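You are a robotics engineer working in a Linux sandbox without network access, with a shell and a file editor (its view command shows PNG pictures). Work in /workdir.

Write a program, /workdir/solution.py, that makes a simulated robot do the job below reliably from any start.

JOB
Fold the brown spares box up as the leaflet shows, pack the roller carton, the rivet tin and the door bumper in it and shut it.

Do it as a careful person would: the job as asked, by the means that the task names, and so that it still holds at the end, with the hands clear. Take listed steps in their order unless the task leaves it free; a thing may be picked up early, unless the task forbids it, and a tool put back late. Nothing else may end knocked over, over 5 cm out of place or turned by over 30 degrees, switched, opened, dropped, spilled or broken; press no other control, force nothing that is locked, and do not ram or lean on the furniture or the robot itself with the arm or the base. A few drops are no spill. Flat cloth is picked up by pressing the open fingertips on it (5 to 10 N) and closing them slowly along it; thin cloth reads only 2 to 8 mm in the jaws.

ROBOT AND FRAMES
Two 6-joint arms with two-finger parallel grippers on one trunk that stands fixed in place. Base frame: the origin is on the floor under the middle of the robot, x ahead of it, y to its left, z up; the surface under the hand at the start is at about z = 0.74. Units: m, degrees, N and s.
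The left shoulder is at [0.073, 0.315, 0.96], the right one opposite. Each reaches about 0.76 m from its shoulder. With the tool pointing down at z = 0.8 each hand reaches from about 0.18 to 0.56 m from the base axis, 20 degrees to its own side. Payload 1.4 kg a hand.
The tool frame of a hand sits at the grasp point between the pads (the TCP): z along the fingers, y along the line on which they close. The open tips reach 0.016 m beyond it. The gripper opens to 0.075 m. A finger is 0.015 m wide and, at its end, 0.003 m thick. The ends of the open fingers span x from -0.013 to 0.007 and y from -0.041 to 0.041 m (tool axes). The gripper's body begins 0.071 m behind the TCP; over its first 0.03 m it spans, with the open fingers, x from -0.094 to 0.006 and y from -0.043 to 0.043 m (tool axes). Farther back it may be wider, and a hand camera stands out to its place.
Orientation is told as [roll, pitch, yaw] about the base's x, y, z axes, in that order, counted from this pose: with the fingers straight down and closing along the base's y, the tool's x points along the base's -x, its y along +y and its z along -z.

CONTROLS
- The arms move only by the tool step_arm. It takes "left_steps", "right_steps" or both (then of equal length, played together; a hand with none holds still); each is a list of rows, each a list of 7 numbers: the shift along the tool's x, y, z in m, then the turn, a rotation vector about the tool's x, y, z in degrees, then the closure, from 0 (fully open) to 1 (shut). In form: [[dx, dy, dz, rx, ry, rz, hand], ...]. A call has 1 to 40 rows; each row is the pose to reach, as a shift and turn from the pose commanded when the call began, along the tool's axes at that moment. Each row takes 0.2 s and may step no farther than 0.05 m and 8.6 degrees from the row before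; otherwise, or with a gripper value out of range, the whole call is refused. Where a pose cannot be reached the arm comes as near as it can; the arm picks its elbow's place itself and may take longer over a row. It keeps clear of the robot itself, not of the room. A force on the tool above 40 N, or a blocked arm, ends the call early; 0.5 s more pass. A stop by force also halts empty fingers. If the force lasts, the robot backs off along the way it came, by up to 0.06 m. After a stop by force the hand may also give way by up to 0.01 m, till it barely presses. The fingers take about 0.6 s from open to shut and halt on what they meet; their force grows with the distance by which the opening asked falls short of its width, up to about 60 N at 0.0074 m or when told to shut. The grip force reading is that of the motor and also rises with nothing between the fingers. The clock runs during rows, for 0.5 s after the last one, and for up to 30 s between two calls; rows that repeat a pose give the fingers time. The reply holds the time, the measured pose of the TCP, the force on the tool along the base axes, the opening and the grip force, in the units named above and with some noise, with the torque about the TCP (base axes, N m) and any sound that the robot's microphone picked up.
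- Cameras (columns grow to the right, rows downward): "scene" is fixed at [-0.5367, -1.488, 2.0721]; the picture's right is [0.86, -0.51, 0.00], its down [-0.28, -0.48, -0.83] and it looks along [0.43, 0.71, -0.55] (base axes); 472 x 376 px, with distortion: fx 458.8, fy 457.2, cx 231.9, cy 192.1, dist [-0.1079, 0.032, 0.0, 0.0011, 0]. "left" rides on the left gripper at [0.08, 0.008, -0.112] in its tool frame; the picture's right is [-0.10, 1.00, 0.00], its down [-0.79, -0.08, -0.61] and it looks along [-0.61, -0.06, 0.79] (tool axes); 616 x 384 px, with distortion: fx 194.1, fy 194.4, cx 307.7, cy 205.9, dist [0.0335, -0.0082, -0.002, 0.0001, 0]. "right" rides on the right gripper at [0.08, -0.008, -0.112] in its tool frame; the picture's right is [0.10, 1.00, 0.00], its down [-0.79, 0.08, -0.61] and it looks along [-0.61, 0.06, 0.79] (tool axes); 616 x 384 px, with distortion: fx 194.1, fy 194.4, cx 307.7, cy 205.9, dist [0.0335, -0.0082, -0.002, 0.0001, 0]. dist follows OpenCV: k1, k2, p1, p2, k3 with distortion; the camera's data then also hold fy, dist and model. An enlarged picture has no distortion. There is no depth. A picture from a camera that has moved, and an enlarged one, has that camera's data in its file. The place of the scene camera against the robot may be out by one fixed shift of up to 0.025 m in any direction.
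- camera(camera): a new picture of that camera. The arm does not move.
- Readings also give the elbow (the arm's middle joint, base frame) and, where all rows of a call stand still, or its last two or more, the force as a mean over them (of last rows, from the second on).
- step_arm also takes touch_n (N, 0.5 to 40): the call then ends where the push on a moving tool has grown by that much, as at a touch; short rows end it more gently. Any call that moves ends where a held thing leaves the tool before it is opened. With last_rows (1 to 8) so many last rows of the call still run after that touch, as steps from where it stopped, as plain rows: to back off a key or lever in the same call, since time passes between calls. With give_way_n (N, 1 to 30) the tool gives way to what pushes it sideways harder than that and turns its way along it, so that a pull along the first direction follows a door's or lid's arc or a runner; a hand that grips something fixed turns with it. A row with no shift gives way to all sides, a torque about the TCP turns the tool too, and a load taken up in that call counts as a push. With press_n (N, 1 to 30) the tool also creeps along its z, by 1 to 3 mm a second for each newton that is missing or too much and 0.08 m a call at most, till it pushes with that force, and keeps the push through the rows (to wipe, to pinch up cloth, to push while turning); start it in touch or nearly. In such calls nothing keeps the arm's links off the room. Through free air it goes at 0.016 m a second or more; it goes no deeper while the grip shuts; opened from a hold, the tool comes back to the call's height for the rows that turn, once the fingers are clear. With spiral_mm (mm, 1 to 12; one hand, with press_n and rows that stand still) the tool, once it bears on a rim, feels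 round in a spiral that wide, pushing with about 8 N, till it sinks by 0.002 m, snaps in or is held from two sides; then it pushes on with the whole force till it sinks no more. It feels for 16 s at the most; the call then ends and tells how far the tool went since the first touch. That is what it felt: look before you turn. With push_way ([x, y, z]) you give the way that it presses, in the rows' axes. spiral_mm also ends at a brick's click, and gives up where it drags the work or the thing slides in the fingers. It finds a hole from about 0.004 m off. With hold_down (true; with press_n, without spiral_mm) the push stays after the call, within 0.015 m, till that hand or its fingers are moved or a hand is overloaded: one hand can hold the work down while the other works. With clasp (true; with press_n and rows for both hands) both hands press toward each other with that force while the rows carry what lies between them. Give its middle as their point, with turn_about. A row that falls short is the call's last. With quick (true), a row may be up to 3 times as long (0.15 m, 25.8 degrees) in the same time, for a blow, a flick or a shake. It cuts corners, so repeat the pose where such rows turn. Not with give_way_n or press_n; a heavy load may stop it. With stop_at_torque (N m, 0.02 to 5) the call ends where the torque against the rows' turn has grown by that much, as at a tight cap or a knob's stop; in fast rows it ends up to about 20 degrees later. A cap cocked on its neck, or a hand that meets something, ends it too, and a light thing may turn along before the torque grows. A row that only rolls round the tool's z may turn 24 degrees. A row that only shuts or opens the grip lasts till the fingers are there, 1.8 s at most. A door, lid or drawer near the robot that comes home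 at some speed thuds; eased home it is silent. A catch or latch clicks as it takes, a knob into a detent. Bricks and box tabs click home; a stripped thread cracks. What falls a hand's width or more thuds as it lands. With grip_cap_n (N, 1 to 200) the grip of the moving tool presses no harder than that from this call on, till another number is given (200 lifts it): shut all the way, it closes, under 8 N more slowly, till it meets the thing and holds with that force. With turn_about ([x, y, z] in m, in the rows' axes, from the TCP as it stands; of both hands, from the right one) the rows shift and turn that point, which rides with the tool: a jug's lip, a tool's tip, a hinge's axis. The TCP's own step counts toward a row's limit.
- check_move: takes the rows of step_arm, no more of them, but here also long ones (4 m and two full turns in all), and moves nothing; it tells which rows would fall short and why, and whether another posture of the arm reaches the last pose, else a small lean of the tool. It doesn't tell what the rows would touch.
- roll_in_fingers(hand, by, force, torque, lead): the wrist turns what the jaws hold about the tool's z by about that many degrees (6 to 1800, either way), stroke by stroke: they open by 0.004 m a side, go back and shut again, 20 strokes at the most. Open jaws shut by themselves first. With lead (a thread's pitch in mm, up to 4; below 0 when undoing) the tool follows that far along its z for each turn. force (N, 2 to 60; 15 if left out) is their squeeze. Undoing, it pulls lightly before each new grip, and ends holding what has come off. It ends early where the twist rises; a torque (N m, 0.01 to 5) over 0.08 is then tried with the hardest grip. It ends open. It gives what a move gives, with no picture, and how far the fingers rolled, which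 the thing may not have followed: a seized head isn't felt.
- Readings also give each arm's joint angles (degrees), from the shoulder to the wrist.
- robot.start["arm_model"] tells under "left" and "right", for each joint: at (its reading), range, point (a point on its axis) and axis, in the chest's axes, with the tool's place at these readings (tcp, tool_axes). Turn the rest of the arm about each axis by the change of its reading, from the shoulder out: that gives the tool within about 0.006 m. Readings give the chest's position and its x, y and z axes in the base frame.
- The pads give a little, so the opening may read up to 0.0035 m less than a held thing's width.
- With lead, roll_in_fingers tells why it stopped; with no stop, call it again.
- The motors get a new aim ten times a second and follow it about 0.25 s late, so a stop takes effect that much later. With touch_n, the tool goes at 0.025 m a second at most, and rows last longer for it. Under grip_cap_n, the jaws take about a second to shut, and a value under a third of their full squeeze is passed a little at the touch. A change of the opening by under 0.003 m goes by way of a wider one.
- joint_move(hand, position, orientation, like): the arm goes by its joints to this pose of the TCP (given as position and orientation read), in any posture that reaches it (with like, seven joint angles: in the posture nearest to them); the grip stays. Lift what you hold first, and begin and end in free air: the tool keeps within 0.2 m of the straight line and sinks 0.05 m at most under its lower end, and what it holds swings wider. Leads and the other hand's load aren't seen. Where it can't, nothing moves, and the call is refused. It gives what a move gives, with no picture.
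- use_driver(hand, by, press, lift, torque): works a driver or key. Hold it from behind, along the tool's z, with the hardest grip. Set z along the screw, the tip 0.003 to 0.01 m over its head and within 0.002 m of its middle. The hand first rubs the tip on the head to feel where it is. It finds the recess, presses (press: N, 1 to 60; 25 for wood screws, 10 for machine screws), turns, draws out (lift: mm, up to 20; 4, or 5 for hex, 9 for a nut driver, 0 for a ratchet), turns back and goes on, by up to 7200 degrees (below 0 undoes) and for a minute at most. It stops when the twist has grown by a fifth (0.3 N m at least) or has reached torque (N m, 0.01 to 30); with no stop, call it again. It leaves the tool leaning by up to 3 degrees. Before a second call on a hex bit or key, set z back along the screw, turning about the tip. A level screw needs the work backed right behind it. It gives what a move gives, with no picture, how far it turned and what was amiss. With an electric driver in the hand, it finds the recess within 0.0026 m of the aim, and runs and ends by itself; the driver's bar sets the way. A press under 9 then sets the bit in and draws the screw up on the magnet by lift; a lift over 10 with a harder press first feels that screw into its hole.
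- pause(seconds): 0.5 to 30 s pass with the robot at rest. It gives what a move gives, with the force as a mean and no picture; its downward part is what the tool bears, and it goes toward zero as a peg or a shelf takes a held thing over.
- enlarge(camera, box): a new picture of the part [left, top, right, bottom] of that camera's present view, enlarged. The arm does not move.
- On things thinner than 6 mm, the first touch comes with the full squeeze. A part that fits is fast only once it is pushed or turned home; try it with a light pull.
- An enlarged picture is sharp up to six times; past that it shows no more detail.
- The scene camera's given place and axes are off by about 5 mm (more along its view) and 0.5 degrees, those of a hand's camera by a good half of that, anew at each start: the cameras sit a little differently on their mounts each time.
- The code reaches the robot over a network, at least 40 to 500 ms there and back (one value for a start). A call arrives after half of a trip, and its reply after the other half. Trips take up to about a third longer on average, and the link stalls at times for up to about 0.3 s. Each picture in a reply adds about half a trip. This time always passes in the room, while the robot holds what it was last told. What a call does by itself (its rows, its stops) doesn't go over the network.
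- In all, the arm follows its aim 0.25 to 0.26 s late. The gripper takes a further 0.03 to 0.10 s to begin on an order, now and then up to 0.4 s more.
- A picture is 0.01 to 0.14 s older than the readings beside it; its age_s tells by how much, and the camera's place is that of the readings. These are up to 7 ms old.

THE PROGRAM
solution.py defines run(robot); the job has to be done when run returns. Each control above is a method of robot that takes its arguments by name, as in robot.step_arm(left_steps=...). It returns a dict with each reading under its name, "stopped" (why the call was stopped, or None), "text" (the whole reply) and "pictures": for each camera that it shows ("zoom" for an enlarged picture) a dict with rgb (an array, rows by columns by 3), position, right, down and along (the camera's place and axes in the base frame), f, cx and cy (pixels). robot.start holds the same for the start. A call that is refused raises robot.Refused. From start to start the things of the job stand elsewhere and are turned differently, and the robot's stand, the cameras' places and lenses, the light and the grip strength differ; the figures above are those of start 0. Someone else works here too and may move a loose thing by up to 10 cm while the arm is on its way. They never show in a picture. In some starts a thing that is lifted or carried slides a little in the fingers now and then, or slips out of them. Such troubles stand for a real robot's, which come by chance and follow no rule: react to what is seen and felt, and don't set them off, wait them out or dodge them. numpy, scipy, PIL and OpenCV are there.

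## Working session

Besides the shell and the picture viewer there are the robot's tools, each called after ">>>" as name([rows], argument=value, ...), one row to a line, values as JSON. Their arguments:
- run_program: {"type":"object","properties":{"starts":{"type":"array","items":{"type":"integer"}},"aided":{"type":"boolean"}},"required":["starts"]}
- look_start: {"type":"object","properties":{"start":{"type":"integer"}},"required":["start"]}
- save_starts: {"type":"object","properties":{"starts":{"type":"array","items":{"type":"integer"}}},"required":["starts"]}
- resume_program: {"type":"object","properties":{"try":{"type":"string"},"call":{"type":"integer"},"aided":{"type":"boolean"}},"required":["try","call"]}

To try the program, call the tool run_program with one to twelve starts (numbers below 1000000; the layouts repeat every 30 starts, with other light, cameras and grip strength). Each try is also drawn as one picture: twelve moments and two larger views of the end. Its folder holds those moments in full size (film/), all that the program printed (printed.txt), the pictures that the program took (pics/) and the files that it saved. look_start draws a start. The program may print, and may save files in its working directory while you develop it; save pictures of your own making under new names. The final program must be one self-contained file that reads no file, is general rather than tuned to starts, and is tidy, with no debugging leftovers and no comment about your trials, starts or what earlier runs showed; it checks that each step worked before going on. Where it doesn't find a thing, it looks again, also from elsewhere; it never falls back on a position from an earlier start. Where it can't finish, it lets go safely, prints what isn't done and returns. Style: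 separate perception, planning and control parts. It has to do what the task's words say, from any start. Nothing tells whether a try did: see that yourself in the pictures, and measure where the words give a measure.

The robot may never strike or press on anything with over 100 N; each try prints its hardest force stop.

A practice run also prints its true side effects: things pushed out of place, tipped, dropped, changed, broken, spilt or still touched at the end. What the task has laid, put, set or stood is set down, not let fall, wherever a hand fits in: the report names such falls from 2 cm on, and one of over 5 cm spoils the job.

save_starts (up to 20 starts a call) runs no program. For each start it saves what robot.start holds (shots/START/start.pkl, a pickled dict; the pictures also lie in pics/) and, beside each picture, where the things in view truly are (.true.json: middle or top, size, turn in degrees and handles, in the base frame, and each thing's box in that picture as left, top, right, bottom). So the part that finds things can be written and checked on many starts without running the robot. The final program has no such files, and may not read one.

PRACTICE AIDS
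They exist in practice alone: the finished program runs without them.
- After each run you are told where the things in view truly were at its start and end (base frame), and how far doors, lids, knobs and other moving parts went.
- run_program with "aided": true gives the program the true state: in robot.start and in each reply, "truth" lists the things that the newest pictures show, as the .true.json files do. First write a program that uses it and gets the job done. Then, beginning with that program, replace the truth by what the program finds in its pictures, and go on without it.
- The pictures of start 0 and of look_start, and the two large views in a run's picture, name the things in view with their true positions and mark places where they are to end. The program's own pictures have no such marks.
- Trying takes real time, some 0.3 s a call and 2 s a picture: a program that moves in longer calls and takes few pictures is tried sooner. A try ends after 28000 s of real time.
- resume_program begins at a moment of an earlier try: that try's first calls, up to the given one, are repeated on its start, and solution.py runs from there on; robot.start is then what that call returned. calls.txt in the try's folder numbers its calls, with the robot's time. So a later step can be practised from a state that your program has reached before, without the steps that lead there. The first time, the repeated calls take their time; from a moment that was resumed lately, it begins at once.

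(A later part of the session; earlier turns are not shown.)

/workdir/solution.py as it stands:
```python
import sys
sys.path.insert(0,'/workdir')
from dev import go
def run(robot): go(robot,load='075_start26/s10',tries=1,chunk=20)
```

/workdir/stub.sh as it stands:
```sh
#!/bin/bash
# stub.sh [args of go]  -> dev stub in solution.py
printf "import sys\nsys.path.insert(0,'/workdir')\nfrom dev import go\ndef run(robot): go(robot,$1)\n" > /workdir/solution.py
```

```bash
cd /workdir && cat src/f_task.py
```

```text
from e_control import *  # build: drop
from contextlib import suppress
from functools import partial

# ======================================================================================
# The task: looking around
# ======================================================================================

# Places and attitudes from which the left hand looks; the right one uses their mirror images.
HIGH_LOOKS = [((0.31, 0.33, 1.0), (10, 12, 0)), ((0.34, 0.17, 0.99), (-50, 0, 0))]
FURTHER_LOOKS = [((0.3, 0.13, 0.97), (0, 0, 0)), ((0.42, 0.45, 0.98), (40, 0, 0)),
                 ((0.45, 0.2, 0.98), (0, 0, 0)), ((0.3, 0.25, 0.98), (60, 10, 0))]
LOW_LOOKS = [((0.33, 0.1, 0.93), (0, 0, 0)), ((0.36, 0.07, 0.86), (-90, 0, 15)),
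             ((0.42, 0.02, 0.85), (-130, 0, 15)), ((0.33, -0.03, 0.83), (-20, -20, 20)),
             ((0.28, 0.07, 0.81), (-60, 5, 0))]


class Scout:
    """Takes the pictures that keep the world up to date."""

    def __init__(self, rig):
        self.rig, self.world = rig, rig.world

    def _views_from(self, looks, hands=HANDS):
        """Pictures from those of the looks for which there is room."""
        def job(hand, place, liked):
            side = np.sign(ARM_BASE[hand][1])
            there = inverse(self.world.box) @ pose(np.multiply(place, [1, side, 1]))
            return Job(hand, lambda turn: [[Step(there @ pose(rotation=turn), FULL_OPENING)]],
                       attitudes(np.multiply(liked, [side, 1, side])))

        for look in looks:
            with suppress(Trouble):
                self.rig.get_ready(*(job(hand, *look) for hand in hands))
                yield from [self.rig.view(hand) for hand in hands]

    def _find_blank(self):
        """Find the cameras' mounts and the flat blank. Gives the views that it took."""
        world, rig = self.world, self.rig
        views = [rig.view(hand) for hand in HANDS]
        told = {view.hand: inverse(rig.arms[view.hand].reading) @ view.told for view in views}
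        views += self._views_from(HIGH_LOOKS)
        for hand in HANDS:
            mounts = [find_mount(view, told[hand]) for view in views if view.hand == hand]
            world.mount[hand] = max(mounts, key=lambda mount: mount[1])[0]
        if not fit_blank(world, views):
            views += self._views_from(FURTHER_LOOKS)
            if not fit_blank(world, views):
                raise Trouble("the flat box is not in sight")
        return views

    def get_bearings(self):
        """Find the blank, the table, the arms' errors and the things.

        All moves are laid out for a box with its lid to the right, and mirrored for any other.
        """
        world, views = self.world, self._find_blank()
        if world.box[1, 1] < 0:
            world.forget_all()
            self.rig.use_mirror()
            views = self._find_blank()
        for hand in HANDS:
            world.cast[hand] = colour_cast(world, [view for view in views if view.hand == hand])
        for view in views:
            view.rgb /= world.cast[view.hand]
        world.room = Room(world, views)
        self._note_things(views, world.things)
        for hand in HANDS:
            for view in self._views_from(LOW_LOOKS, [hand]):
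                world.observe(view)
        world.room = Room(world, views)
        self.survey()

    def _note_things(self, views, things):
        """Take each thing's place from its best sighting. Gives those that were not seen."""
        canvases, unseen = [self.world.canvas(view) for view in views], []
        for thing in things:
            seen = [sighting for canvas in canvases for sighting in sightings(self.world, canvas, thing)]
            if seen:
                best = max(seen, key=lambda sighting: sighting.merit * thing.likelihood(sighting.frame))
                thing.frame, thing.size = best.frame, best.size
                self.rig.robot.sighted(thing, best)  # build: drop
            else:
                unseen.append(thing)
        return unseen

    def survey(self, *creases):
        """Look for the box and all things from above."""
        views = list(self._views_from(HIGH_LOOKS))
        if not fit_box(self.world, views[::-1], creases, spread=0.07):
            raise Trouble("the box cannot be made out")
        unseen = self._note_things(views, [thing for thing in self.world.things if not thing.packed])
        for look in FURTHER_LOOKS:
            unseen = unseen and self._note_things(list(self._views_from([look])), unseen)
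        for thing in unseen:
            thing.frame = None

    def inspect(self, *creases):
        """See where the box lies and how these creases stand. Surprises are checked from above."""
        expected = self.world.angles
        found = fit_box(self.world, [self.rig.view(hand) for hand in HANDS], creases)
        if not found or any(abs(self.world.angles[crease] - expected[crease]) > 14 for crease in creases):
            self.survey(*creases)

    def aim(self, *hands):
        """Just before a touch: see exactly how the box lies against these hands."""
        self.world.loosen_box(2 * MM, 0.7)
        shares = [self.world.observe(self.rig.view(hand)) for hand in hands]
        if max([share for share in shares if share is not None], default=1) < 0.45:
            raise Trouble("the box is not as it was")

    def aim_at(self, hand, thing):
        """Just before a grasp: see exactly where the thing lies."""
        view = self.rig.view(hand)
        self.world.observe(view)
        if self._note_things([view], [thing]):
            raise Trouble(f"the {thing.name} is not where it was")


# ======================================================================================
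# The task: moving and packing things
# ======================================================================================


class Worker:
    """Tries a piece of work until the pictures show it done."""

    def __init__(self, scout):
        self.scout, self.rig, self.world = scout, scout.rig, scout.world
        self.left, self.right = self.rig.arms.values()

    def insist(self, what, attempt, done, creases=(), tries=4):
        for _ in range(tries):
            if done():
                return
            try:
                self.rig.robot.mark(what)  # build: drop
                attempt()
            except Trouble as trouble:
                print(f"{what}: {trouble}")
                self.rig.let_go()
                self.scout.survey(*creases)
        if not done():
            raise Trouble(f"{what} did not work")

    def workplace(self, station):
        x, y, spare = station
        return pose([min(x, self.world.room.foot - spare), y, TABLE_Z])


# Where the hands reach each part of the box best: its x and y, and the room it needs ahead.
TRAY, NEAR_SIDE, LID = (0.362, -0.02, 0.18), (0.387, -0.02, 0.143), (0.372, 0.075, 0.18)


class Packer(Worker):

    def make_room(self):
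        """Set each thing down near the left hand and out of the way of the folding."""
        workplace = self.workplace(TRAY)

        def aside(thing):
            if thing.frame is None or from_left_arm(thing.frame) > 0.55:
                return False
            return (work_zone_gaps(self.world.box, workplace, thing.balls(thing.frame)).min() > 4 * MM
                    or any(difference(place, thing.frame)[0] < 6 * MM
                           for place in parking_places(self.world, thing, workplace)))

        def set_aside(thing):
            self._move(thing, lambda: [("left", parking_places(self.world, thing, workplace)),
                                       ("right", handover_places(self.world))])

        for thing in self.world.things:
            self.insist(f"moving the {thing.name} aside", partial(set_aside, thing), partial(aside, thing), tries=7)

    def pack(self, thing):
        def ways():
            slots = packing_places(self.world, thing)
            return [("left", slots), ("left", parking_places(self.world, thing, self.world.box)),
                    ("right", slots)]

        def attempt():
            self._move(thing, ways)
            thing.packed = thing.in_slot(self.world.box)

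        self.insist(f"packing the {thing.name}", attempt, lambda: thing.packed, tries=7)

    def _move(self, thing, ways):
        """Take a thing away in the first of the ways (hand, goals) for which there is room."""
        if thing.frame is None:
            raise Trouble("it is not in sight")
        for number, (hand, goals) in enumerate(ways()):
            try:
                move = plan_carry(self.world, hand, thing, goals)
            except Trouble:
                continue
            for _ in range(4):
                self.rig.stand_by(**{hand: move})
                before = move[0][0].within(self.world.box).tool
                self.scout.aim_at(hand, thing)
                move = plan_carry(self.world, hand, thing, ways()[number][1], like=before)
                shift, turn = difference(before, self.world.box @ move[0][0].tool)
                if shift < 12 * MM and turn < 15:
                    return self._carry(hand, thing, move)
        raise Trouble("no hand can take it")

    def _carry(self, hand, thing, move):
        above, take, across, lower, leave = move
        arm, rig = self.rig.arms[hand], self.rig
        arm.squeeze = 25
        rig.follow(**{hand: above + take}).play(carrying=True)
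        if np.abs(thing.size - 1 * MM - arm.opening).min() > 6 * MM:
            raise Trouble("the grip missed")
        taken_at = arm.tool[:3, 3]
        try:
            rig.follow(**{hand: across + lower}).play(carrying=True)
        except Trouble:
            if arm.opening > 15 * MM:
                rig.set_down(arm)
            raise
        thing.frame = pose(arm.tool[:3, 3] - taken_at) @ thing.frame
        rig.follow(**{hand: leave}).play()
        self.scout.aim_at(hand, thing)


# ======================================================================================
# The task: folding and shutting the box
# ======================================================================================


class Edge:
    """How an outer panel is folded: pinched up by one hand, then pushed over while the other holds."""

    def __init__(self, hand, station, pinch, push=None, holder=None, enough=None):
        self.hand, self.station, self.enough = hand, station, enough
        self.pinch, self.push, self.holder = pinch, push, holder


# pinch: attitude, angle, place along the crease; push: the same, force, opening; holder: attitude, spot
EDGES = {
    "inner": Edge("left", TRAY, pinch=((0, -3, 0), 44, 0)),
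    "side+": Edge("right", TRAY, pinch=((90, 0, -6), 29, -30), push=((75, -8, -25), 140, 5, 4, 0),
                  holder=((-90, -18, 8), (-55, 35)), enough=73),
    "side-": Edge("left", NEAR_SIDE, pinch=((-90, 0, 10), 30, 30), push=((-87, -6, 30), 140, 15, 4, 60 * MM),
                  holder=((10, -3, -18), (30, -55)), enough=73),
    "flap": Edge("right", LID, pinch=((0, -3, 0), 38, 0)),
}
LOCKED = {"front": 90, "top": 80, "inner": 99, "side+": 88, "side-": 88, "front ear+": 90, "front ear-": 90}


class Folder(Worker):

    def __init__(self, scout, packer):
        super().__init__(scout)
        self.packer, self.pinched = packer, set()

    def _begin(self, *jobs):
        moves = self.rig.get_ready(*jobs)
        self.scout.aim(*(job.hand for job in jobs))
        return moves

    def _holder(self, worker, liked, spot, weight=18):
        return Job(other_hand(worker), partial(hold, spot, weight), attitudes(liked))

    def bring_box(self, station):
        """Slide the box to where the hands reach it best."""
        goal, drags = self.workplace(station), 0

        def there():
            """Too far from the robot is better than too near. Each drag makes it less fussy."""
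            shift, turn = difference(self.world.box, pose(4 * MM * X) @ goal)
            return shift < (10 + 2 * drags) * MM and turn < 4

        def drag():
            nonlocal drags
            drags += 1
            if station is TRAY:
                self.packer.make_room()
            flat = self.world.angles["side+"] < 30
            moves = self._begin(self._holder("right", (-60, -10, 15), (0, 95 if flat else 0), 7),
                                self._holder("left", (40, -10, -10), (0, -195), 7))
            self.rig.follow(left=moves[0][1], right=moves[1][1]).play()
            self.rig.slide(self.world.box, goal)
            for arm in (self.left, self.right):
                arm.line(arm.tool).lift(0.07)
            self.rig.play()
            self.scout.inspect()

        self.insist("sliding the box", drag, there)

    def pinch_up(self, crease):
        edge = EDGES[crease]
        arm, (liked, top, along) = self.rig.arms[edge.hand], edge.pinch
        forces = itertools.cycle([(14, 20), (16, 18), (12, 17)])

        def attempt():
            self.bring_box(edge.station)
            squeeze, weight = next(forces)
            turns = attitudes(liked, (7, *4 * np.abs(PANELS[crease].axis[:2])))
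            (_, catch, lift, leave), = self._begin(Job(edge.hand, partial(pinch, crease, top, along, weight), turns))
            arm.squeeze = squeeze
            self.rig.follow(**{edge.hand: catch}).play()
            self.rig.follow(**{edge.hand: lift}).play()
            held = arm.opening > 40 * MM
            self.rig.follow(**{edge.hand: leave}).play()
            self.world.expect(crease, 11 if held else 5, 4)
            self.scout.inspect(crease)
            if held:
                self.pinched.add(crease)

        def lifted():
            return crease in self.pinched or self.world.angles[crease] > (4.5 if crease == "inner" else 8)

        self.insist(f"lifting the edge of the {crease}", attempt, lifted, [crease], 6)

    def fold_over(self, crease):
        edge = EDGES[crease]
        arm, holder = self.rig.arms[edge.hand], self.rig.arms[other_hand(edge.hand)]
        liked, top, along, force, opening = edge.push
        turns = attitudes(liked, (0, 0, 8) if opening else (10, 10, 10))

        def attempt():
            self.pinch_up(crease)
            self.bring_box(edge.station)
            pushing_over = partial(push_over, crease, self.world.angles[crease], top, along, force, opening)
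            (_, press), (_, meet, over, back) = self._begin(self._holder(edge.hand, *edge.holder),
                                                            Job(edge.hand, pushing_over, turns))
            self.rig.follow(**{holder.hand: press}).play()
            self.rig.follow(**{edge.hand: meet}).push_along(arm, over, 18)
            for seconds in (0.6, 1, 4.5):
                arm.catch_up().wait(round(seconds / ROW))
                self.rig.play()
            self.rig.follow(**{edge.hand: back})
            holder.brace(arm, 18).lift(0.07)
            self.rig.play()
            self.world.expect(crease, rest_angle(top), 3)
            self.scout.inspect(crease)
            if self.world.angles[crease] < 8:
                self.pinched.discard(crease)

        self.insist(f"folding the {crease}", attempt, lambda: self.world.angles[crease] > edge.enough, [crease])

    def fold_ear(self, side, end):
        crease, hand = ear_name(side, end), HANDS[end < 0]
        top, enough = (135, 70) if end > 0 else (152, 82)

        def attempt():
            self.bring_box(TRAY)
            holder = self.rig.arms[other_hand(hand)]
            twisting = partial(twist_ear, side, end, self.world.angles, top, 30 * (side < 0))
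            (_, press), (_, swing, back) = self._begin(
                self._holder(hand, (10 * end, -10, -15 * end), (0, -165 if end > 0 else 100), 12),
                Job(hand, twisting, attitudes((-90 * side * end, 0, 13 * end), (0, 0, 12))))
            self.rig.follow(**{holder.hand: press}).play()
            self.rig.follow(**{hand: swing + back}).play()
            holder.lift(0.07)
            self.rig.play()
            self.world.expect(crease, rest_angle(top), 3)
            self.world.expect(PANELS[crease].parent, 80, 3)
            self.scout.inspect(crease)

        self.insist(f"folding the {crease}", attempt, lambda: self.world.angles[crease] > enough, [crease])

    def lock_front(self):
        """Raise the front wall and lock the inner wall in its slots."""
        rig, left, right = self.rig, self.left, self.right

        def bearing(side, meanwhile):
            ear, angles = ear_name(side, -1), self.world.angles
            move_for = partial(bear_on_ear, side, angles[PANELS[ear].parent], angles[ear])
            return choose_moves(self.world, Job("right", move_for, (-8, -4, -12, 0, -16, 4, 8)),
                                Job("left", list, [[meanwhile]]))[0]

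        def attempt():
            self.bring_box(TRAY)
            floor, front = hold((-10, -35), 16, attitude(0, -12, -22)), roll_front(self.world.angles)
            far, near = bearing(1, front[1][-1:]), bearing(-1, front[2])
            rig.stand_by(right=floor, left=front)
            self.scout.aim(*HANDS)
            rig.follow(right=floor[1]).play()
            rig.follow(left=front[1])
            right.brace(left, 16)
            rig.play()
            left.confirm(12 * MM, "the finger slipped on the wall")
            right.lift(0.07, [0, -0.2, 1])
            rig.follow(right=far[0] + far[1] + far[2] + near[1]).play()
            rig.follow(left=front[2])
            right.brace(left, 14)
            rig.play()
            rig.follow(right=near[2] + near[3] + [Step(tip_at((-40, -170, 110), attitude(40, -8, -15)))]).play()
            rig.follow(left=front[3]).play()
            for left.squeeze in (30, 30, 35, 35, 40, 25, 20):
                rig.follow(left=front[4]).play()
                clicked = "click" in rig.text
                if clicked:
                    break
            rig.follow(left=front[5]).play()
            if clicked:
                for crease, angle in LOCKED.items():
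                    self.world.expect(crease, angle, 3)
            self.scout.inspect(*FRONT)

        def locked():
            angles = self.world.angles
            return angles["front"] > 80 and angles["top"] + angles["inner"] > 155

        self.insist("locking the front wall", attempt, locked, FRONT)

    def _work_on_lid(self, move_for, variants, expected):
        """A move of the right hand, while the left one holds the tray down."""
        (_, press), (_, *phases) = self._begin(self._holder("right", (0, -5, 28), (30, 0), 13),
                                               Job("right", partial(move_for, self.world.angles), variants))
        self.rig.follow(left=press).play()
        self.right.squeeze = 20
        self.rig.follow(right=sum(phases, [])).play()
        self.left.lift(0.08)
        self.rig.play()
        for crease in (*BACK, *expected):
            self.world.expect(crease, expected.get(crease, self.world.angles[crease]), 3)
        self.scout.inspect(*sorted({"back", *expected}))

    def _steer_flap(self, goal, rest):
        grips = list(itertools.product((12, 35), (38, 32, 45)))
        self._work_on_lid(partial(steer_flap, goal, rest), grips, dict(zip(BACK, rest)))

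    def raise_back(self):
        def attempt():
            if self.world.angles["back"] < 5:
                self.pinch_up("flap")
                self.pinched.discard("flap")
            self._steer_flap((91, 13, -5), (43, 2, 3))

        self.insist("raising the back wall", attempt, lambda: self.world.angles["back"] > 33, BACK, tries=6)

    def fold_wing(self, crease):
        slacks, top = (0, 25, 35, 45), 151
        attempt = partial(self._work_on_lid, partial(twist_wing, crease, top), slacks, {crease: rest_angle(top)})
        self.insist(f"folding the {crease}", attempt, lambda: self.world.angles[crease] > 80, ["back", crease])

    def fold_flap(self):
        def attempt():
            back, lid = self.world.angles["back"], self.world.angles["lid"]
            self._steer_flap((min(back, 41 - lid), lid, 111), (back, lid, rest_angle(108)))

        self.insist("folding the flap", attempt, lambda: self.world.angles["flap"] > 52, BACK)

    def shut(self):
        rig, world = self.rig, self.world

        def lid_down():
            return world.angles["back"] + world.angles["lid"] - 90

        def begin(steps):
            rig.stand_by(**{hand: [steps[hand]] for hand in HANDS})
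            self.scout.aim(*HANDS)

        def attempt():
            if lid_down() > 70:
                begin(over_lid())
            else:
                ready, swing = swing_lid(world.angles)
                tuck, leave = tuck_flap(world.angles["flap"])
                begin(ready)
                rig.follow(**swing).play()
                self.right.confirm(14 * MM, "the lid did not come down")
                rig.follow(**tuck).play()
                self.left.confirm(10 * MM, "the flap did not go behind the front wall")
                rig.follow(**leave)
            down, away = press_lid()
            rig.follow(**down)
            self.left.wait(40)
            rig.play()
            rig.follow(**away).play()
            for crease, angle in zip(BACK, (88, 94, 86)):
                world.expect(crease, angle, 2)
            self.scout.survey("back", "lid")

        self.insist("shutting the lid", attempt, lambda: world.angles["back"] > 78 and lid_down() > 85, BACK)


def stages(rig):
    """The pieces of the job in their order, each with its name."""
    scout = Scout(rig)
    packer = Packer(scout)
    folder = Folder(scout, packer)
    return [
        ("find the box", scout.get_bearings),
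        ("clear room for folding", packer.make_room),
        ("lift the front edge", partial(folder.pinch_up, "inner")),
        *[("fold the sides", partial(folder.fold_over, crease)) for crease in ("side+", "side-")],
        *[("fold the ears", partial(folder.fold_ear, side, end)) for end in (-1, 1) for side in (1, -1)],
        ("lock the front wall", folder.lock_front),
        ("raise the back wall", folder.raise_back),
        *[("fold the lid's wings", partial(folder.fold_wing, crease)) for crease in ("wing+", "wing-")],
        ("fold the lid's flap", folder.fold_flap),
        *[(f"pack the {thing.name}", partial(packer.pack, thing)) for thing in rig.world.things],
        ("shut the box", folder.shut),
    ]


def run(robot):
    rig = Rig(robot, World(things_to_pack()))
    left_to_do = stages(rig)
    try:
        while left_to_do:
            left_to_do[0][1]()
            left_to_do.pop(0)
        print("The box is folded, packed and shut.")
    except Trouble as trouble:
        print(f"Stopped: {trouble}. Not done: {', '.join(dict(left_to_do))}.")
        rig.let_go()
    with suppress(Trouble):
        rig.stand_by()
```

```bash
cd /workdir && cat dev.py && ./stub.sh "tries=3" && cat solution.py
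```

```text
"""development harness: runs src/ with logging against the truth"""
import os
os.environ.setdefault('OMP_NUM_THREADS','1');os.environ.setdefault('OPENBLAS_NUM_THREADS','1')
import sys,pickle,time,traceback
sys.path[:0]=['/workdir','/workdir/src']
from f_task import *
import f_task,c_world
cv2.setNumThreads(1)
np.set_printoptions(precision=1,suppress=True,linewidth=170)
TN={'lid flap':'flap','inner wall':'inner','wall top':'top','front wall':'front','back wall':'back','lid':'lid'}
for w,t in(('left','+'),('right','-')):
    TN.update({w+' side':'side'+t,w+' lid wing':'wing'+t,w+' front ear':'front ear'+t,w+' back ear':'back ear'+t})
def true_state(truth,old=None):
    T={t['name'][17:]:t for t in truth if t['name'].startswith('brown')}
    A=dict(old or {});A.update({TN[k]:t['now'] for k,t in T.items() if k in TN});F=fold(A)
    def known(n):
        p=PANELS[n].parent
        return p=='floor' or (any(TN.get(k)==p for k in T) and known(p))
    a=[apply(F[TN[k]],PANELS[TN[k]].pivot) for k in T if k in TN and known(TN[k])];b=[T[k]['pivot'] for k in T if k in TN and known(TN[k])]
    if '' in T:a.append([0,0,0]);b.append(T['']['centre'])
    if len(a)<2:return None,A
    a=np.array(a)[:,:2]@[1,1j];b=np.array(b)[:,:2]@[1,1j]
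    w=((b-b.mean())*np.conj(a-a.mean())).sum();w/=abs(w);c=b.mean()-w*a.mean()
    return pose([c.real,c.imag,.74],rot(Z*np.degrees(np.angle(w)))),A
def log(*a): print(*a,file=open('log.txt','a'))
def ints(v): return ' '.join(str(int(round(x))) for x in v)
World.lagged=lambda w,a,c:log('  lag',c[:12],ints(a.lag*1000))
class Enough(Exception):pass
class Spy:
    def __init__(s,robot):
        s.robot=robot;s.start=s.last=robot.start;s.Refused=robot.Refused;s.n=s.pics=0;s.count={};s.A={};s.T=None;s.things={};s.gauge=np.eye(4);s.clock=0;s.peek()
    flipped=False
    def peek(s):
        if s.flipped:s.last=dict(s.last,truth=[{**t,**{k:np.multiply(t[k],[1,-1,1]) for k in('pivot','centre') if k in t},'yaw':-t.get('yaw',0),'name':t['name'].replace('left','@').replace('right','left').replace('@','right')} for t in s.last.get('truth',[])])
        B,s.A=true_state(s.last.get('truth',[]),s.A);s.clock=s.last.get('clock',s.clock)
        if B is not None:s.T=B
        s.things.update({t['name']:t for t in s.last.get('truth',[])})
    def mark(s,what):
        s.count[what]=s.count.get(what,0)+1
        if s.count[what]>s.tries+{'sli':12,'lif':3,'mov':2,'pac':1}.get(what[:3],0):raise Enough(what)
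        log(f'# {what} {s.n} t{s.clock:.0f}')
    def err(s):
        if s.T is None:return ''
        D=inverse(s.gauge@s.T)@s.rig.world.box;return f'box {ints(s.T[:2,3]*1000)} {heading(s.T[:,0]):.0f} err {ints(D[:2,3]*1000)} {heading(D[:,0]):.1f}'
    def bad(s,names=()):
        a=s.rig.world.angles;return ' '.join(f'{n}={a[n]:.0f}/{s.A.get(n,-1):.0f}' for n in CREASES if n in names or abs(a[n]-s.A.get(n,a[n]))>5)
    def sighted(s,thing,best):
        t=s.things.get(thing.name);F=inverse(s.gauge)@best.frame
        log(f'   {thing.name} {ints(F[:2,3]*1000)} ov {best.overlap:.2f} sh {best.shown:.2f}{"*"*(best.size is not thing.rests[0])}',t and f'err {ints((F[:2,3]-t["centre"][:2])*1000)} {0 if thing.is_round else wrap(heading(F[:,0])-t.get("yaw",0),180):.0f} z {t["centre"][2]}')
    def __getattr__(s,n):
        def f(**k):
            s.last=getattr(s.robot,n)(**k);s.n+=1;s.pics+=n=='camera';s.peek()
            if n!='camera':
                open('texts.txt','a').write(f'--- {s.n} {n} {s.last.get("stopped")}\n'+s.last['text']+'\n')
                for l in s.last['text'].splitlines():
                    if any(w in l for w in('click','thud','heard','sound')):log('  <<',l[:120],'>>')
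            return s.last
        return f
def instrument(spy):
    rig=spy.rig;w=rig.world;observe=World.observe;fit=f_task.fit_box;call=Rig._call;view=Rig.view
    def mirror(robot):
        m=Mirror(robot.robot);robot.robot=m;robot.flipped=True;robot.start=robot.last=m.start;robot.n+=1;robot.things={};robot.T=None;robot.peek();return robot
    sys.modules['e_control'].Mirror=mirror;mirror.FLIP=Mirror.FLIP
    def view2(s,hand):
        v=view(s,hand);v.number=spy.n;v.flipped=spy.flipped
        rgb=v.rgb;v.rgb=None;pickle.dump((v,spy.T,spy.A,spy.things,spy.gauge,w),open(f'views/{v.number}{hand[0]*(not v.number)}.pkl','wb'));v.rgb=rgb
        return v
    def observe2(s,v,g=None):
        before=inverse(s.box)@s.tool(v.hand,v.joints);q=observe(s,v,g)
        log(f'   pic {v.number} {v.hand[0]} {q or 0:.2f}/{len(s.last[1])} d {ints((inverse(s.box)@s.tool(v.hand,v.joints)-before)[:3,3]*1000)}');return q
    def fit2(world,views,creases,spread=0.):
        pickle.dump((w,[v.number for v in views],creases,spread,spy.T,spy.A,spy.gauge),open(f'views/fit{spy.n}.pkl','wb'))
        ok=fit(world,views,creases,spread);log('  fit',ok,spy.err(),spy.bad(creases));return ok
    def call2(s,control,**k):
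        r=call(s,control,**k)
        if spy.T is not None:
            B=inverse(spy.gauge@spy.T);keep={a:a.told for a in s.arms.values()}
            for h,a in s.arms.items():
                if h+'_steps' in k:a.told=a.queue[len(k[h+'_steps'])-1][0]
            print(spy.n,*[f'{h[0]} {ints(apply(B@a.tool,TIP)*1000)} op {a.opening*1000:.0f} ln {np.degrees(np.arcsin(-(B@a.tool)[1,2])):.0f} |' for h,a in s.arms.items() if h+'_steps' in k],spy.err(),'|',ints([spy.A.get(n,0) for n in CREASES]),r['stopped'] or '',file=open('trace.txt','a'))
            for a in keep:a.told=keep[a]
        return r
    World.observe,f_task.fit_box,Rig._call,Rig.view=observe2,fit2,call2,view2
    f_task.print=lambda *a:(print(*a),log('!!',*a))
def go(robot,load=None,until=99,script=None,tries=1,chunk=40):
    import e_control;e_control.ROWS_A_CALL=chunk
    os.makedirs('views',exist_ok=True);spy=Spy(robot);rig=spy.rig=Rig(spy,World(things_to_pack()));first=0;spy.tries=tries
    if load:
        rig.world,rig.arms,pinched,first,state=pickle.load(open(f'/workdir/runs/{load}.pkl','rb'));spy.__dict__.update(state);rig.world.__dict__.setdefault('cast',dict.fromkeys(HANDS,1))
    if spy.flipped:spy.robot=Mirror(robot);spy.n+=1
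    todo=stages(rig);folder=todo[-1][1].__self__;instrument(spy)
    if load:folder.pinched=pinched
    if script:return script(rig,folder,spy)
    try:
        for k,(name,f) in list(enumerate(todo))[first:until]:
            pickle.dump((rig.world,rig.arms,folder.pinched,k,{n:spy.__dict__[n] for n in('n','pics','A','T','things','gauge','flipped') if n in spy.__dict__}),open(f's{k}.pkl','wb'))
            log(f'## s{k} call {spy.n} cpu {time.process_time():.0f}');f()
            if k==0:
                r=rig.world.room;log('room',ints(np.array([r.near,r.far,r.foot,r.right,r.left,*r.span])*1000))
                if spy.T is not None:spy.gauge=rig.world.box@inverse(spy.T);log('gauge',(rig.world.box-spy.T)[:3,3]*1000,rotvec(spy.gauge))
        print('finished',spy.clock,spy.bad(CREASES))
    except (Trouble,Enough) as t:
        f_task.print('STOPPED at',k,name,t);rig.let_go()
    with suppress(Trouble):rig.stand_by()
def load_view(run,n):
    from PIL import Image
    v,*rest=pickle.load(open(f'/workdir/runs/{run}/views/{n}.pkl','rb'))
    d=f'/workdir/runs/{run}/';ns=sorted(int(f[:-4]) for f in os.listdir(d+'views') if f[:-4].isdigit());fs=sorted(f for f in os.listdir(d+'pics') if f.endswith('png') and f[:3]!='000')
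    v.file=d+'pics/'+(fs[ns.index(v.number)-len(ns)] if v.number else f'000_{v.hand}.png')
    v.rgb=cv2.GaussianBlur(np.asarray(Image.open(v.file).convert('RGB'),np.float32)[:,::-1 if getattr(v,'flipped',run.endswith('t18')) else 1],(0,0),.7)/getattr(rest[-1],'cast',{v.hand:1})[v.hand];return v,*rest
def tips(rig,spy,hand):
    a=rig.arms[hand];T=inverse(spy.gauge@spy.T)@a.tool
    return ' '.join(str(apply(T,TIP+Y*s*a.opening/2)*1000) for s in(-1,1))+f' op {a.opening*1000:.1f} g {spy.last[hand+"_grip_force"]} F {a.exerted}'
import sys
sys.path.insert(0,'/workdir')
from dev import go
def run(robot): go(robot,tries=3)
```

>>> run_program(starts=[78,89,62,64,65,66,67,68,70,73,77,80], aided=true)

```text
start 78: the program ran to its end; ended at 781 s after 311 calls; force stops 0; side effects: none; picture: runs/079_start78/film.png
truly, at the start (base frame, m): brown spares box middle [0.423, -0.131, 0.741], turned -22.0 degrees; roller carton middle [0.364, 0.248, 0.751], turned -15.0 degrees; brown spares box inside top [0.424, -0.13, 0.743], turned -22.0 degrees; rivet tin middle [0.495, 0.286, 0.75], turned -4.0 degrees; door bumper middle [0.376, -0.396, 0.75], turned -160.0 degrees; brown spares box front wall middle [0.384, -0.227, 0.741], turned to -0.0 degrees (shut 90.0, open 0.0); brown spares box left side middle [0.314, -0.086, 0.741], turned to -0.0 degrees (shut 90.0, open 0.0); brown spares box left front ear middle [0.275, -0.181, 0.741], turned to -0.0 degrees (shut 90.0, open 0.0); brown spares box wall top middle [0.373, -0.254, 0.741], turned to -0.0 degrees (shut 90.0, open 0.0); brown spares box inner wall middle [0.362, -0.282, 0.741], turned to -0.0 degrees (shut 90.0, open 0.0); brown spares box back wall middle [0.462, -0.036,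 0.741], turned to -0.0 degrees (shut 90.0, open 0.0); brown spares box left back ear middle [0.353, 0.008, 0.741], turned to 0.0 degrees (shut 90.0, open 0.0); brown spares box right side middle [0.533, -0.176, 0.741], turned to -0.0 degrees (shut 90.0, open 0.0); brown spares box right front ear middle [0.494, -0.271, 0.741], turned to -0.0 degrees (shut 90.0, open 0.0); brown spares box right back ear middle [0.571, -0.081, 0.741], turned to 0.0 degrees (shut 90.0, open 0.0); brown spares box left lid wing middle [0.401, 0.099, 0.741], turned to 0.0 degrees (shut 90.0, open 0.0)
truly, at the end (base frame, m): brown spares box middle [0.374, -0.068, 0.742], turned 0.0 degrees; roller carton middle [0.481, -0.412, 0.751], turned 91.0 degrees; brown spares box inside top [0.374, -0.066, 0.743], turned 0.0 degrees; rivet tin middle [0.411, -0.446, 0.75], turned -65.0 degrees; door bumper middle [0.376, -0.396, 0.75], turned -160.0 degrees; brown spares box wall top middle [0.374, -0.141, 0.795], turned to 80.6 degrees (shut 90.0, open 0.0); brown spares box lid flap middle [0.375, 0.226, 0.747], turned to 13.3 degrees (shut 90.0, open 0.0); brown spares box left front ear middle [0.311, -0.141, 0.769], turned to 89.6 degrees (shut 90.0, open 0.0); brown spares box front wall middle [0.374, -0.145, 0.768], turned to 89.5 degrees (shut 90.0, open 0.0); brown spares box inner wall middle [0.374, -0.138, 0.77], turned to 98.5 degrees (shut 90.0, open 0.0); brown spares box lid middle [0.375, 0.133, 0.741], turned to 0.0 degrees (shut 90.0, open 0.0); brown spares box left lid wing middle [0.268, 0.137, 0.742], turned to 0.4 degrees (shut 90.0, open 0.0); brown spares box left side middle [0.282, -0.068, 0.768], turned to 88.8 degrees (shut 90.0, open 0.0); brown spares box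 right lid wing middle [0.482, 0.136, 0.742], turned to 0.2 degrees (shut 90.0, open 0.0); brown spares box right side middle [0.466, -0.068, 0.768], turned to 88.8 degrees (shut 90.0, open 0.0); brown spares box back wall middle [0.374, 0.035, 0.742], turned to -0.0 degrees (shut 90.0, open 0.0)
truly, parts that move: brown spares box front wall turns from 90 (shut) to 0 (open) degrees: -0 at the start, -0.2 to 94.4 on the way, 89.5 at the end; brown spares box left side turns from 90 (shut) to 0 (open) degrees: -0 at the start, -0 to 136.3 on the way, 88.8 at the end; brown spares box left front ear turns from 90 (shut) to 0 (open) degrees: -0 at the start, -3.6 to 134.4 on the way, 89.6 at the end; brown spares box wall top turns from 90 (shut) to 0 (open) degrees: -0 at the start, -0 to 96.3 on the way, 80.6 at the end; brown spares box inner wall turns from 90 (shut) to 0 (open) degrees: -0 at the start, -0 to 102.7 on the way, 98.5 at the end; brown spares box back wall turns from 90 (shut) to 0 (open) degrees: -0 at the start, -1.2 to 0.1 on the way, -0 at the end; brown spares box left back ear turns from 90 (shut) to 0 (open) degrees: 0 at the start, -3.6 to 151.6 on the way, 86.1 at the end; brown spares box right side turns from 90 (shut) to 0 (open) degrees: -0 at the start, -0 to 136.7 on the way, 88.8 at the end
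lifting the edge of the side+: a move was cut short (stopped in row 10 (left hand): the arm was blocked (hand on something outside); the commanded pose is now the measured one)
raising the back wall: the hands have no room to work
raising the back wall: the hands have no room to work
raising the back wall: the hands have no room to work
STOPPED at 10 raise the back wall raising the back wall

start 89: the program ran to its end; ended at 390 s after 167 calls; force stops 0; side effects: none; picture: runs/079_start89/film.png
truly, at the start (base frame, m): brown spares box middle [0.364, -0.069, 0.741], turned 173.0 degrees; roller carton middle [0.438, 0.257, 0.751], turned 17.0 degrees; brown spares box inside top [0.364, -0.07, 0.743], turned 173.0 degrees; rivet tin middle [0.244, 0.129, 0.75], turned -16.0 degrees; door bumper middle [0.317, -0.451, 0.75], turned 31.0 degrees; brown spares box right front ear middle [0.26, 0.048, 0.741], turned to -0.0 degrees (shut 90.0, open 0.0); brown spares box wall top middle [0.381, 0.064, 0.741], turned to -0.0 degrees (shut 90.0, open 0.0); brown spares box front wall middle [0.378, 0.034, 0.741], turned to -0.0 degrees (shut 90.0, open 0.0); brown spares box inner wall middle [0.385, 0.093, 0.741], turned to -0.0 degrees (shut 90.0, open 0.0); brown spares box right side middle [0.247, -0.054, 0.741], turned to 0.0 degrees (shut 90.0, open 0.0); brown spares box right back ear middle [0.234, -0.155, 0.741], turned to 0.0 degrees (shut 90.0, open 0.0); brown spares box back wall middle [0.351, -0.171, 0.741], turned to -0.0 degrees (shut 90.0, open 0.0); brown spares box right lid wing middle [0.232, -0.258, 0.741], turned to 0.0 degrees (shut 90.0, open 0.0); brown spares box lid middle [0.339, -0.268, 0.741], turned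 to 0.0 degrees (shut 90.0, open 0.0); brown spares box left front ear middle [0.495, 0.018, 0.741], turned to -0.0 degrees (shut 90.0, open 0.0); brown spares box left side middle [0.482, -0.084, 0.741], turned to 0.0 degrees (shut 90.0, open 0.0)
truly, at the end (base frame, m): brown spares box middle [0.364, -0.031, 0.742], turned 178.0 degrees; roller carton middle [0.438, 0.257, 0.751], turned 17.0 degrees; brown spares box inside top [0.364, -0.032, 0.743], turned 178.0 degrees; rivet tin middle [0.349, 0.328, 0.75], turned -88.0 degrees; door bumper middle [0.527, 0.335, 0.75], turned -2.0 degrees; brown spares box lid flap middle [0.354, -0.325, 0.742], turned to 0.2 degrees (shut 90.0, open 0.0); brown spares box lid middle [0.357, -0.232, 0.742], turned to -0.1 degrees (shut 90.0, open 0.0); brown spares box right lid wing middle [0.25, -0.231, 0.742], turned to 0.1 degrees (shut 90.0, open 0.0); brown spares box left lid wing middle [0.464, -0.239, 0.742], turned to 0.1 degrees (shut 90.0, open 0.0); brown spares box back wall middle [0.36, -0.134, 0.742], turned to 0.0 degrees (shut 90.0, open 0.0); brown spares box inner wall middle [0.37, 0.132, 0.746], turned to 5.7 degrees (shut 90.0, open 0.0); brown spares box right back ear middle [0.243, -0.129, 0.742], turned to 0.1 degrees (shut 90.0, open 0.0); brown spares box wall top middle [0.369, 0.103, 0.742], turned to 3.5 degrees (shut 90.0, open 0.0); brown spares box left back ear middle [0.478, -0.137, 0.742], turned to 0.9 degrees (shut 90.0, open 0.0); brown spares box front wall middle [0.368, 0.073, 0.742], turned to 0.1 degrees (shut 90.0, open 0.0); brown spares box right front ear middle [0.25, 0.076, 0.742], turned to 0.3 degrees (shut 90.0, open 0.0)
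truly, parts that move: brown spares box right front ear turns from 90 (shut) to 0 (open) degrees: -0 at the start, -0 to 0.3 on the way, 0.3 at the end; brown spares box wall top turns from 90 (shut) to 0 (open) degrees: -0 at the start, -0 to 15.3 on the way, 3.5 at the end; brown spares box front wall turns from 90 (shut) to 0 (open) degrees: -0 at the start, -0.3 to 0.3 on the way, 0.1 at the end; brown spares box inner wall turns from 90 (shut) to 0 (open) degrees: -0 at the start, -0.2 to 23.7 on the way, 5.7 at the end; brown spares box right side turns from 90 (shut) to 0 (open) degrees: 0 at the start, 0 to 0.1 on the way, 0.1 at the end; brown spares box right back ear turns from 90 (shut) to 0 (open) degrees: 0 at the start, 0 to 0.1 on the way, 0.1 at the end; brown spares box back wall turns from 90 (shut) to 0 (open) degrees: -0 at the start, -0.1 to 0.2 on the way, 0 at the end; brown spares box right lid wing turns from 90 (shut) to 0 (open) degrees: 0 at the start, 0 to 0.1 on the way, 0.1 at the end
sliding the box: the box is not as it was
folding the side+: lifting the edge of the side+ did not work
STOPPED at 3 fold the sides lifting the edge of the side+

start 62: the program ran to its end; ended at 954 s after 334 calls; force stops 0; side effects: none; picture: runs/079_start62/film.png
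truly, at the start (base frame, m): brown spares box middle [0.444, -0.064, 0.741], turned 172.0 degrees; roller carton middle [0.407, 0.222, 0.751], turned -109.0 degrees; brown spares box inside top [0.444, -0.066, 0.743], turned 172.0 degrees; rivet tin middle [0.665, 0.037, 0.75], turned 44.0 degrees; door bumper middle [0.418, -0.616, 0.75], turned 154.0 degrees; brown spares box right lid wing middle [0.309, -0.251, 0.741], turned to 0.0 degrees (shut 90.0, open 0.0); brown spares box right back ear middle [0.312, -0.149, 0.741], turned to 0.0 degrees (shut 90.0, open 0.0); brown spares box lid middle [0.415, -0.263, 0.741], turned to 0.0 degrees (shut 90.0, open 0.0); brown spares box back wall middle [0.429, -0.166, 0.741], turned to -0.0 degrees (shut 90.0, open 0.0); brown spares box right front ear middle [0.341, 0.054, 0.741], turned to -0.0 degrees (shut 90.0, open 0.0); brown spares box lid flap middle [0.402, -0.356, 0.741], turned to 0.0 degrees (shut 90.0, open 0.0); brown spares box right side middle [0.327, -0.047, 0.741], turned to 0.0 degrees (shut 90.0, open 0.0); brown spares box left lid wing middle [0.521, -0.282, 0.741], turned to 0.0 degrees (shut 90.0, open 0.0); brown spares box front wall middle [0.458, 0.038, 0.741], turned to -0.0 degrees (shut 90.0, open 0.0); brown spares box wall top middle [0.463, 0.068, 0.741], turned to -0.0 degrees (shut 90.0, open 0.0); brown spares box left back ear middle [0.546, -0.182, 0.741], turned to 0.0 degrees (shut 90.0, open 0.0)
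truly, at the end (base frame, m): brown spares box wall top middle [0.377, 0.142, 0.795], turned to 82.7 degrees (shut 90.0, open 0.0); brown spares box front wall middle [0.377, 0.145, 0.768], turned to 89.5 degrees (shut 90.0, open 0.0); brown spares box inner wall middle [0.377, 0.138, 0.769], turned to 97.0 degrees (shut 90.0, open 0.0); brown spares box lid flap middle [0.377, 0.134, 0.766], turned to 85.6 degrees (shut 90.0, open 0.0); brown spares box lid middle [0.378, 0.062, 0.791], turned to 93.8 degrees (shut 90.0, open 0.0); brown spares box right side middle [0.286, 0.068, 0.768], turned to 89.7 degrees (shut 90.0, open 0.0); brown spares box right lid wing middle [0.29, 0.064, 0.771], turned to 88.1 degrees (shut 90.0, open 0.0); brown spares box left side middle [0.469, 0.069, 0.768], turned to 89.7 degrees (shut 90.0, open 0.0); grey care caddy middle [0.455, 0.491, 0.756], turned -90.0 degrees; brown spares box back wall middle [0.378, -0.009, 0.768], turned to 88.9 degrees (shut 90.0, open 0.0); leaflet middle [0.696, -0.268, 0.885], turned -93.0 degrees
truly, parts that move: brown spares box right lid wing turns from 90 (shut) to 0 (open) degrees: 0 at the start, 0 to 146.2 on the way, 88.1 at the end; brown spares box right back ear turns from 90 (shut) to 0 (open) degrees: 0 at the start, -1.8 to 151.6 on the way, 90.6 at the end; brown spares box lid turns from 90 (shut) to 0 (open) degrees: 0 at the start, -2.1 to 93.8 on the way, 93.8 at the end; brown spares box back wall turns from 90 (shut) to 0 (open) degrees: -0 at the start, -0.7 to 90.5 on the way, 88.9 at the end; brown spares box right front ear turns from 90 (shut) to 0 (open) degrees: -0 at the start, -1.8 to 133.8 on the way, 89.6 at the end; brown spares box lid flap turns from 90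 (shut) to 0 (open) degrees: 0 at the start, 0 to 100.4 on the way, 85.6 at the end; brown spares box right side turns from 90 (shut) to 0 (open) degrees: 0 at the start, 0 to 135.3 on the way, 89.7 at the end; brown spares box left lid wing turns from 90 (shut) to 0 (open) degrees: 0 at the start, 0 to 131.7 on the way, 88.1 at the end
finished 932.2 front=90/90 top=70/83 inner=103/97 back=90/89 lid=91/94 flap=86/86 side+=87/90 front ear+=84/90 back ear+=85/91 wing+=86/88 side-=88/90 front ear-=84/90 back ear-=86/91 wing-=83/88

start 64: the program ran to its end; ended at 909 s after 330 calls; force stops 0; side effects: none; picture: runs/079_start64/film.png
truly, at the start (base frame, m): brown spares box middle [0.456, 0.071, 0.741], turned -170.0 degrees; roller carton middle [0.445, 0.313, 0.751], turned 159.0 degrees; brown spares box inside top [0.456, 0.07, 0.743], turned -170.0 degrees; rivet tin middle [0.618, 0.263, 0.75], turned 154.0 degrees; door bumper middle [0.385, -0.414, 0.75], turned 24.0 degrees; brown spares box right back ear middle [0.358, -0.051, 0.741], turned to 0.0 degrees (shut 90.0, open 0.0); brown spares box right lid wing middle [0.387, -0.149, 0.741], turned to 0.0 degrees (shut 90.0, open 0.0); brown spares box right front ear middle [0.321, 0.151, 0.741], turned to -0.0 degrees (shut 90.0, open 0.0); brown spares box right side middle [0.339, 0.05, 0.741], turned to 0.0 degrees (shut 90.0, open 0.0); brown spares box back wall middle [0.474, -0.03, 0.741], turned to -0.0 degrees (shut 90.0, open 0.0); brown spares box lid middle [0.492, -0.127, 0.741], turned to 0.0 degrees (shut 90.0, open 0.0); brown spares box wall top middle [0.432, 0.202, 0.741], turned to -0.0 degrees (shut 90.0, open 0.0); brown spares box inner wall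 middle [0.426, 0.231, 0.741], turned to -0.0 degrees (shut 90.0, open 0.0); brown spares box front wall middle [0.437, 0.173, 0.741], turned to -0.0 degrees (shut 90.0, open 0.0); brown spares box lid flap middle [0.509, -0.219, 0.741], turned to 0.0 degrees (shut 90.0, open 0.0); brown spares box left lid wing middle [0.598, -0.11, 0.741], turned to 0.0 degrees (shut 90.0, open 0.0)
truly, at the end (base frame, m): brown spares box wall top middle [0.375, 0.144, 0.795], turned to 79.8 degrees (shut 90.0, open 0.0); brown spares box front wall middle [0.375, 0.148, 0.768], turned to 89.6 degrees (shut 90.0, open 0.0); brown spares box inner wall middle [0.375, 0.141, 0.77], turned to 99.3 degrees (shut 90.0, open 0.0); brown spares box lid flap middle [0.375, 0.136, 0.766], turned to 86.1 degrees (shut 90.0, open 0.0); brown spares box lid middle [0.376, 0.065, 0.791], turned to 93.8 degrees (shut 90.0, open 0.0); brown spares box right side middle [0.284, 0.07, 0.768], turned to 89.7 degrees (shut 90.0, open 0.0); brown spares box right lid wing middle [0.288, 0.066, 0.771], turned to 88.1 degrees (shut 90.0, open 0.0); brown spares box left side middle [0.468, 0.072, 0.768], turned to 89.7 degrees (shut 90.0, open 0.0); brown spares box back wall middle [0.377, -0.006, 0.768], turned to 88.8 degrees (shut 90.0, open 0.0); grey care caddy middle [0.455, 0.591, 0.756], turned -90.0 degrees
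truly, parts that move: brown spares box right back ear turns from 90 (shut) to 0 (open) degrees: 0 at the start, -0.8 to 151.5 on the way, 91.2 at the end; brown spares box right lid wing turns from 90 (shut) to 0 (open) degrees: 0 at the start, 0 to 147 on the way, 88.1 at the end; brown spares box right front ear turns from 90 (shut) to 0 (open) degrees: -0 at the start, -0.8 to 134.1 on the way, 89.6 at the end; brown spares box right side turns from 90 (shut) to 0 (open) degrees: 0 at the start, 0 to 134.6 on the way, 89.7 at the end; brown spares box back wall turns from 90 (shut) to 0 (open) degrees: -0 at the start, -0.2 to 90.5 on the way, 88.8 at the end; brown spares box lid turns from 90 (shut) to 0 (open) degrees: 0 at the start, -2.3 to 93.8 on the way, 93.8 at the end; brown spares box wall top turns from 90 (shut) to 0 (open) degrees: -0 at the start, -0 to 97.8 on the way, 79.8 at the end; brown spares box inner wall turns from 90 (shut) to 0 (open) degrees: -0 at the start, -0 to 109.1 on the way, 99.3 at the end
finished 885.7 front=89/90 top=78/80 inner=99/99 back=98/89 lid=91/94 flap=84/86 side+=87/90 front ear+=84/90 back ear+=86/91 wing+=86/88 side-=88/90 front ear-=84/90 back ear-=86/91 wing-=84/88

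start 65: the program ran to its end; ended at 1064 s after 360 calls; force stops 0; side effects: none; picture: runs/079_start65/film.png
truly, at the start (base frame, m): brown spares box middle [0.453, -0.031, 0.741], turned 141.0 degrees; roller carton middle [0.523, 0.22, 0.751], turned -154.0 degrees; brown spares box inside top [0.452, -0.032, 0.743], turned 141.0 degrees; rivet tin middle [0.48, 0.32, 0.75], turned -148.0 degrees; door bumper middle [0.534, -0.344, 0.75], turned 108.0 degrees; grey care caddy middle [0.455, 0.591, 0.756], turned -90.0 degrees; brown spares box right lid wing middle [0.241, -0.121, 0.741], turned to 0.0 degrees (shut 90.0, open 0.0); brown spares box right back ear middle [0.297, -0.035, 0.741], turned to 0.0 degrees (shut 90.0, open 0.0); brown spares box lid middle [0.326, -0.186, 0.741], turned to -0.0 degrees (shut 90.0, open 0.0); brown spares box back wall middle [0.388, -0.111, 0.741], turned to 0.0 degrees (shut 90.0, open 0.0); brown spares box lid flap middle [0.266, -0.259, 0.741], turned to -0.0 degrees (shut 90.0, open 0.0); brown spares box right side middle [0.362, 0.044, 0.741], turned to -0.0 degrees (shut 90.0, open 0.0); brown spares box left lid wing middle [0.407, -0.257, 0.741], turned to 0.0 degrees (shut 90.0, open 0.0); brown spares box left back ear middle [0.48, -0.185, 0.741], turned to 0.0 degrees (shut 90.0, open 0.0); brown spares box right front ear middle [0.427, 0.123, 0.742], turned to -0.0 degrees (shut 90.0, open 0.0); brown spares box left side middle [0.545, -0.106, 0.741], turned to -0.0 degrees (shut 90.0, open 0.0)
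truly, at the end (base frame, m): brown spares box wall top middle [0.372, 0.152, 0.795], turned to 81.8 degrees (shut 90.0, open 0.0); brown spares box front wall middle [0.372, 0.155, 0.768], turned to 89.6 degrees (shut 90.0, open 0.0); brown spares box inner wall middle [0.372, 0.148, 0.769], turned to 98.4 degrees (shut 90.0, open 0.0); brown spares box lid flap middle [0.372, 0.144, 0.766], turned to 84.0 degrees (shut 90.0, open 0.0); brown spares box lid middle [0.372, 0.071, 0.791], turned to 94.5 degrees (shut 90.0, open 0.0); brown spares box right side middle [0.28, 0.078, 0.768], turned to 89.7 degrees (shut 90.0, open 0.0); brown spares box right lid wing middle [0.284, 0.074, 0.771], turned to 88.1 degrees (shut 90.0, open 0.0); brown spares box left side middle [0.464, 0.078, 0.768], turned to 89.7 degrees (shut 90.0, open 0.0); brown spares box back wall middle [0.372, 0.001, 0.768], turned to 88.1 degrees (shut 90.0, open 0.0); grey care caddy middle [0.455, 0.591, 0.756], turned -90.0 degrees
truly, parts that move: brown spares box right lid wing turns from 90 (shut) to 0 (open) degrees: 0 at the start, 0 to 147.2 on the way, 88.1 at the end; brown spares box right back ear turns from 90 (shut) to 0 (open) degrees: 0 at the start, -1.7 to 151.4 on the way, 90.2 at the end; brown spares box lid turns from 90 (shut) to 0 (open) degrees: -0 at the start, -0.9 to 94.5 on the way, 94.5 at the end; brown spares box back wall turns from 90 (shut) to 0 (open) degrees: 0 at the start, -0.6 to 90.5 on the way, 88.1 at the end; brown spares box lid flap turns from 90 (shut) to 0 (open) degrees: -0 at the start, -1.5 to 100.1 on the way, 84 at the end; brown spares box right side turns from 90 (shut) to 0 (open) degrees: -0 at the start, -0 to 135.2 on the way,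 89.7 at the end; brown spares box left lid wing turns from 90 (shut) to 0 (open) degrees: 0 at the start, 0 to 131.7 on the way, 88.1 at the end; brown spares box left back ear turns from 90 (shut) to 0 (open) degrees: 0 at the start, -3.6 to 151.5 on the way, 90.2 at the end
   strain [-0.1  1.2 -2.1  1.1  0.1 -0.4]
packing the roller carton: the roller carton is not where it was
finished 1038.2 front=90/90 top=90/82 inner=98/98 back=96/88 lid=88/94 flap=83/84 side+=87/90 front ear+=82/90 back ear+=86/90 wing+=86/88 side-=88/90 front ear-=82/90 back ear-=86/90 wing-=84/88

start 66: the program ran to its end; ended at 920 s after 340 calls; force stops 0; side effects: none; picture: runs/079_start66/film.png
truly, at the start (base frame, m): brown spares box middle [0.34, 0.038, 0.741], turned -178.0 degrees; roller carton middle [0.311, 0.293, 0.751], turned 121.0 degrees; brown spares box inside top [0.34, 0.036, 0.743], turned -178.0 degrees; rivet tin middle [0.497, 0.269, 0.75], turned -47.0 degrees; door bumper middle [0.457, -0.359, 0.75], turned -63.0 degrees; brown spares box wall top middle [0.336, 0.171, 0.741], turned to -0.0 degrees (shut 90.0, open 0.0); brown spares box inner wall middle [0.335, 0.2, 0.741], turned to -0.0 degrees (shut 90.0, open 0.0); brown spares box back wall middle [0.344, -0.065, 0.741], turned to -0.0 degrees (shut 90.0, open 0.0); brown spares box front wall middle [0.337, 0.141, 0.741], turned to -0.0 degrees (shut 90.0, open 0.0); brown spares box lid middle [0.347, -0.163, 0.741], turned to 0.0 degrees (shut 90.0, open 0.0); brown spares box right back ear middle [0.226, -0.068, 0.741], turned to 0.0 degrees (shut 90.0, open 0.0); brown spares box left front ear middle [0.455, 0.144, 0.741], turned to -0.0 degrees (shut 90.0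, open 0.0); brown spares box right lid wing middle [0.24, -0.17, 0.741], turned to 0.0 degrees (shut 90.0, open 0.0); brown spares box right front ear middle [0.219, 0.137, 0.741], turned to -0.0 degrees (shut 90.0, open 0.0); brown spares box left back ear middle [0.462, -0.061, 0.741], turned to 0.0 degrees (shut 90.0, open 0.0); brown spares box left lid wing middle [0.454, -0.163, 0.741], turned to 0.0 degrees (shut 90.0, open 0.0)
truly, at the end (base frame, m): brown spares box wall top middle [0.376, 0.145, 0.795], turned to 81.9 degrees (shut 90.0, open 0.0); brown spares box front wall middle [0.376, 0.149, 0.768], turned to 89.6 degrees (shut 90.0, open 0.0); brown spares box inner wall middle [0.376, 0.142, 0.769], turned to 98.2 degrees (shut 90.0, open 0.0); brown spares box lid flap middle [0.376, 0.138, 0.766], turned to 84.2 degrees (shut 90.0, open 0.0); brown spares box lid middle [0.375, 0.065, 0.791], turned to 94.5 degrees (shut 90.0, open 0.0); brown spares box right side middle [0.284, 0.073, 0.768], turned to 89.7 degrees (shut 90.0, open 0.0); brown spares box right lid wing middle [0.288, 0.069, 0.771], turned to 88.1 degrees (shut 90.0, open 0.0); brown spares box left side middle [0.467, 0.071, 0.768], turned to 89.7 degrees (shut 90.0, open 0.0); brown spares box back wall middle [0.374, -0.005, 0.768], turned to 88.2 degrees (shut 90.0, open 0.0); strike plunger middle [0.325, -0.645, 0.745], turned -87.0 degrees; leaflet middle [0.656, -0.029, 0.885], turned -91.0 degrees
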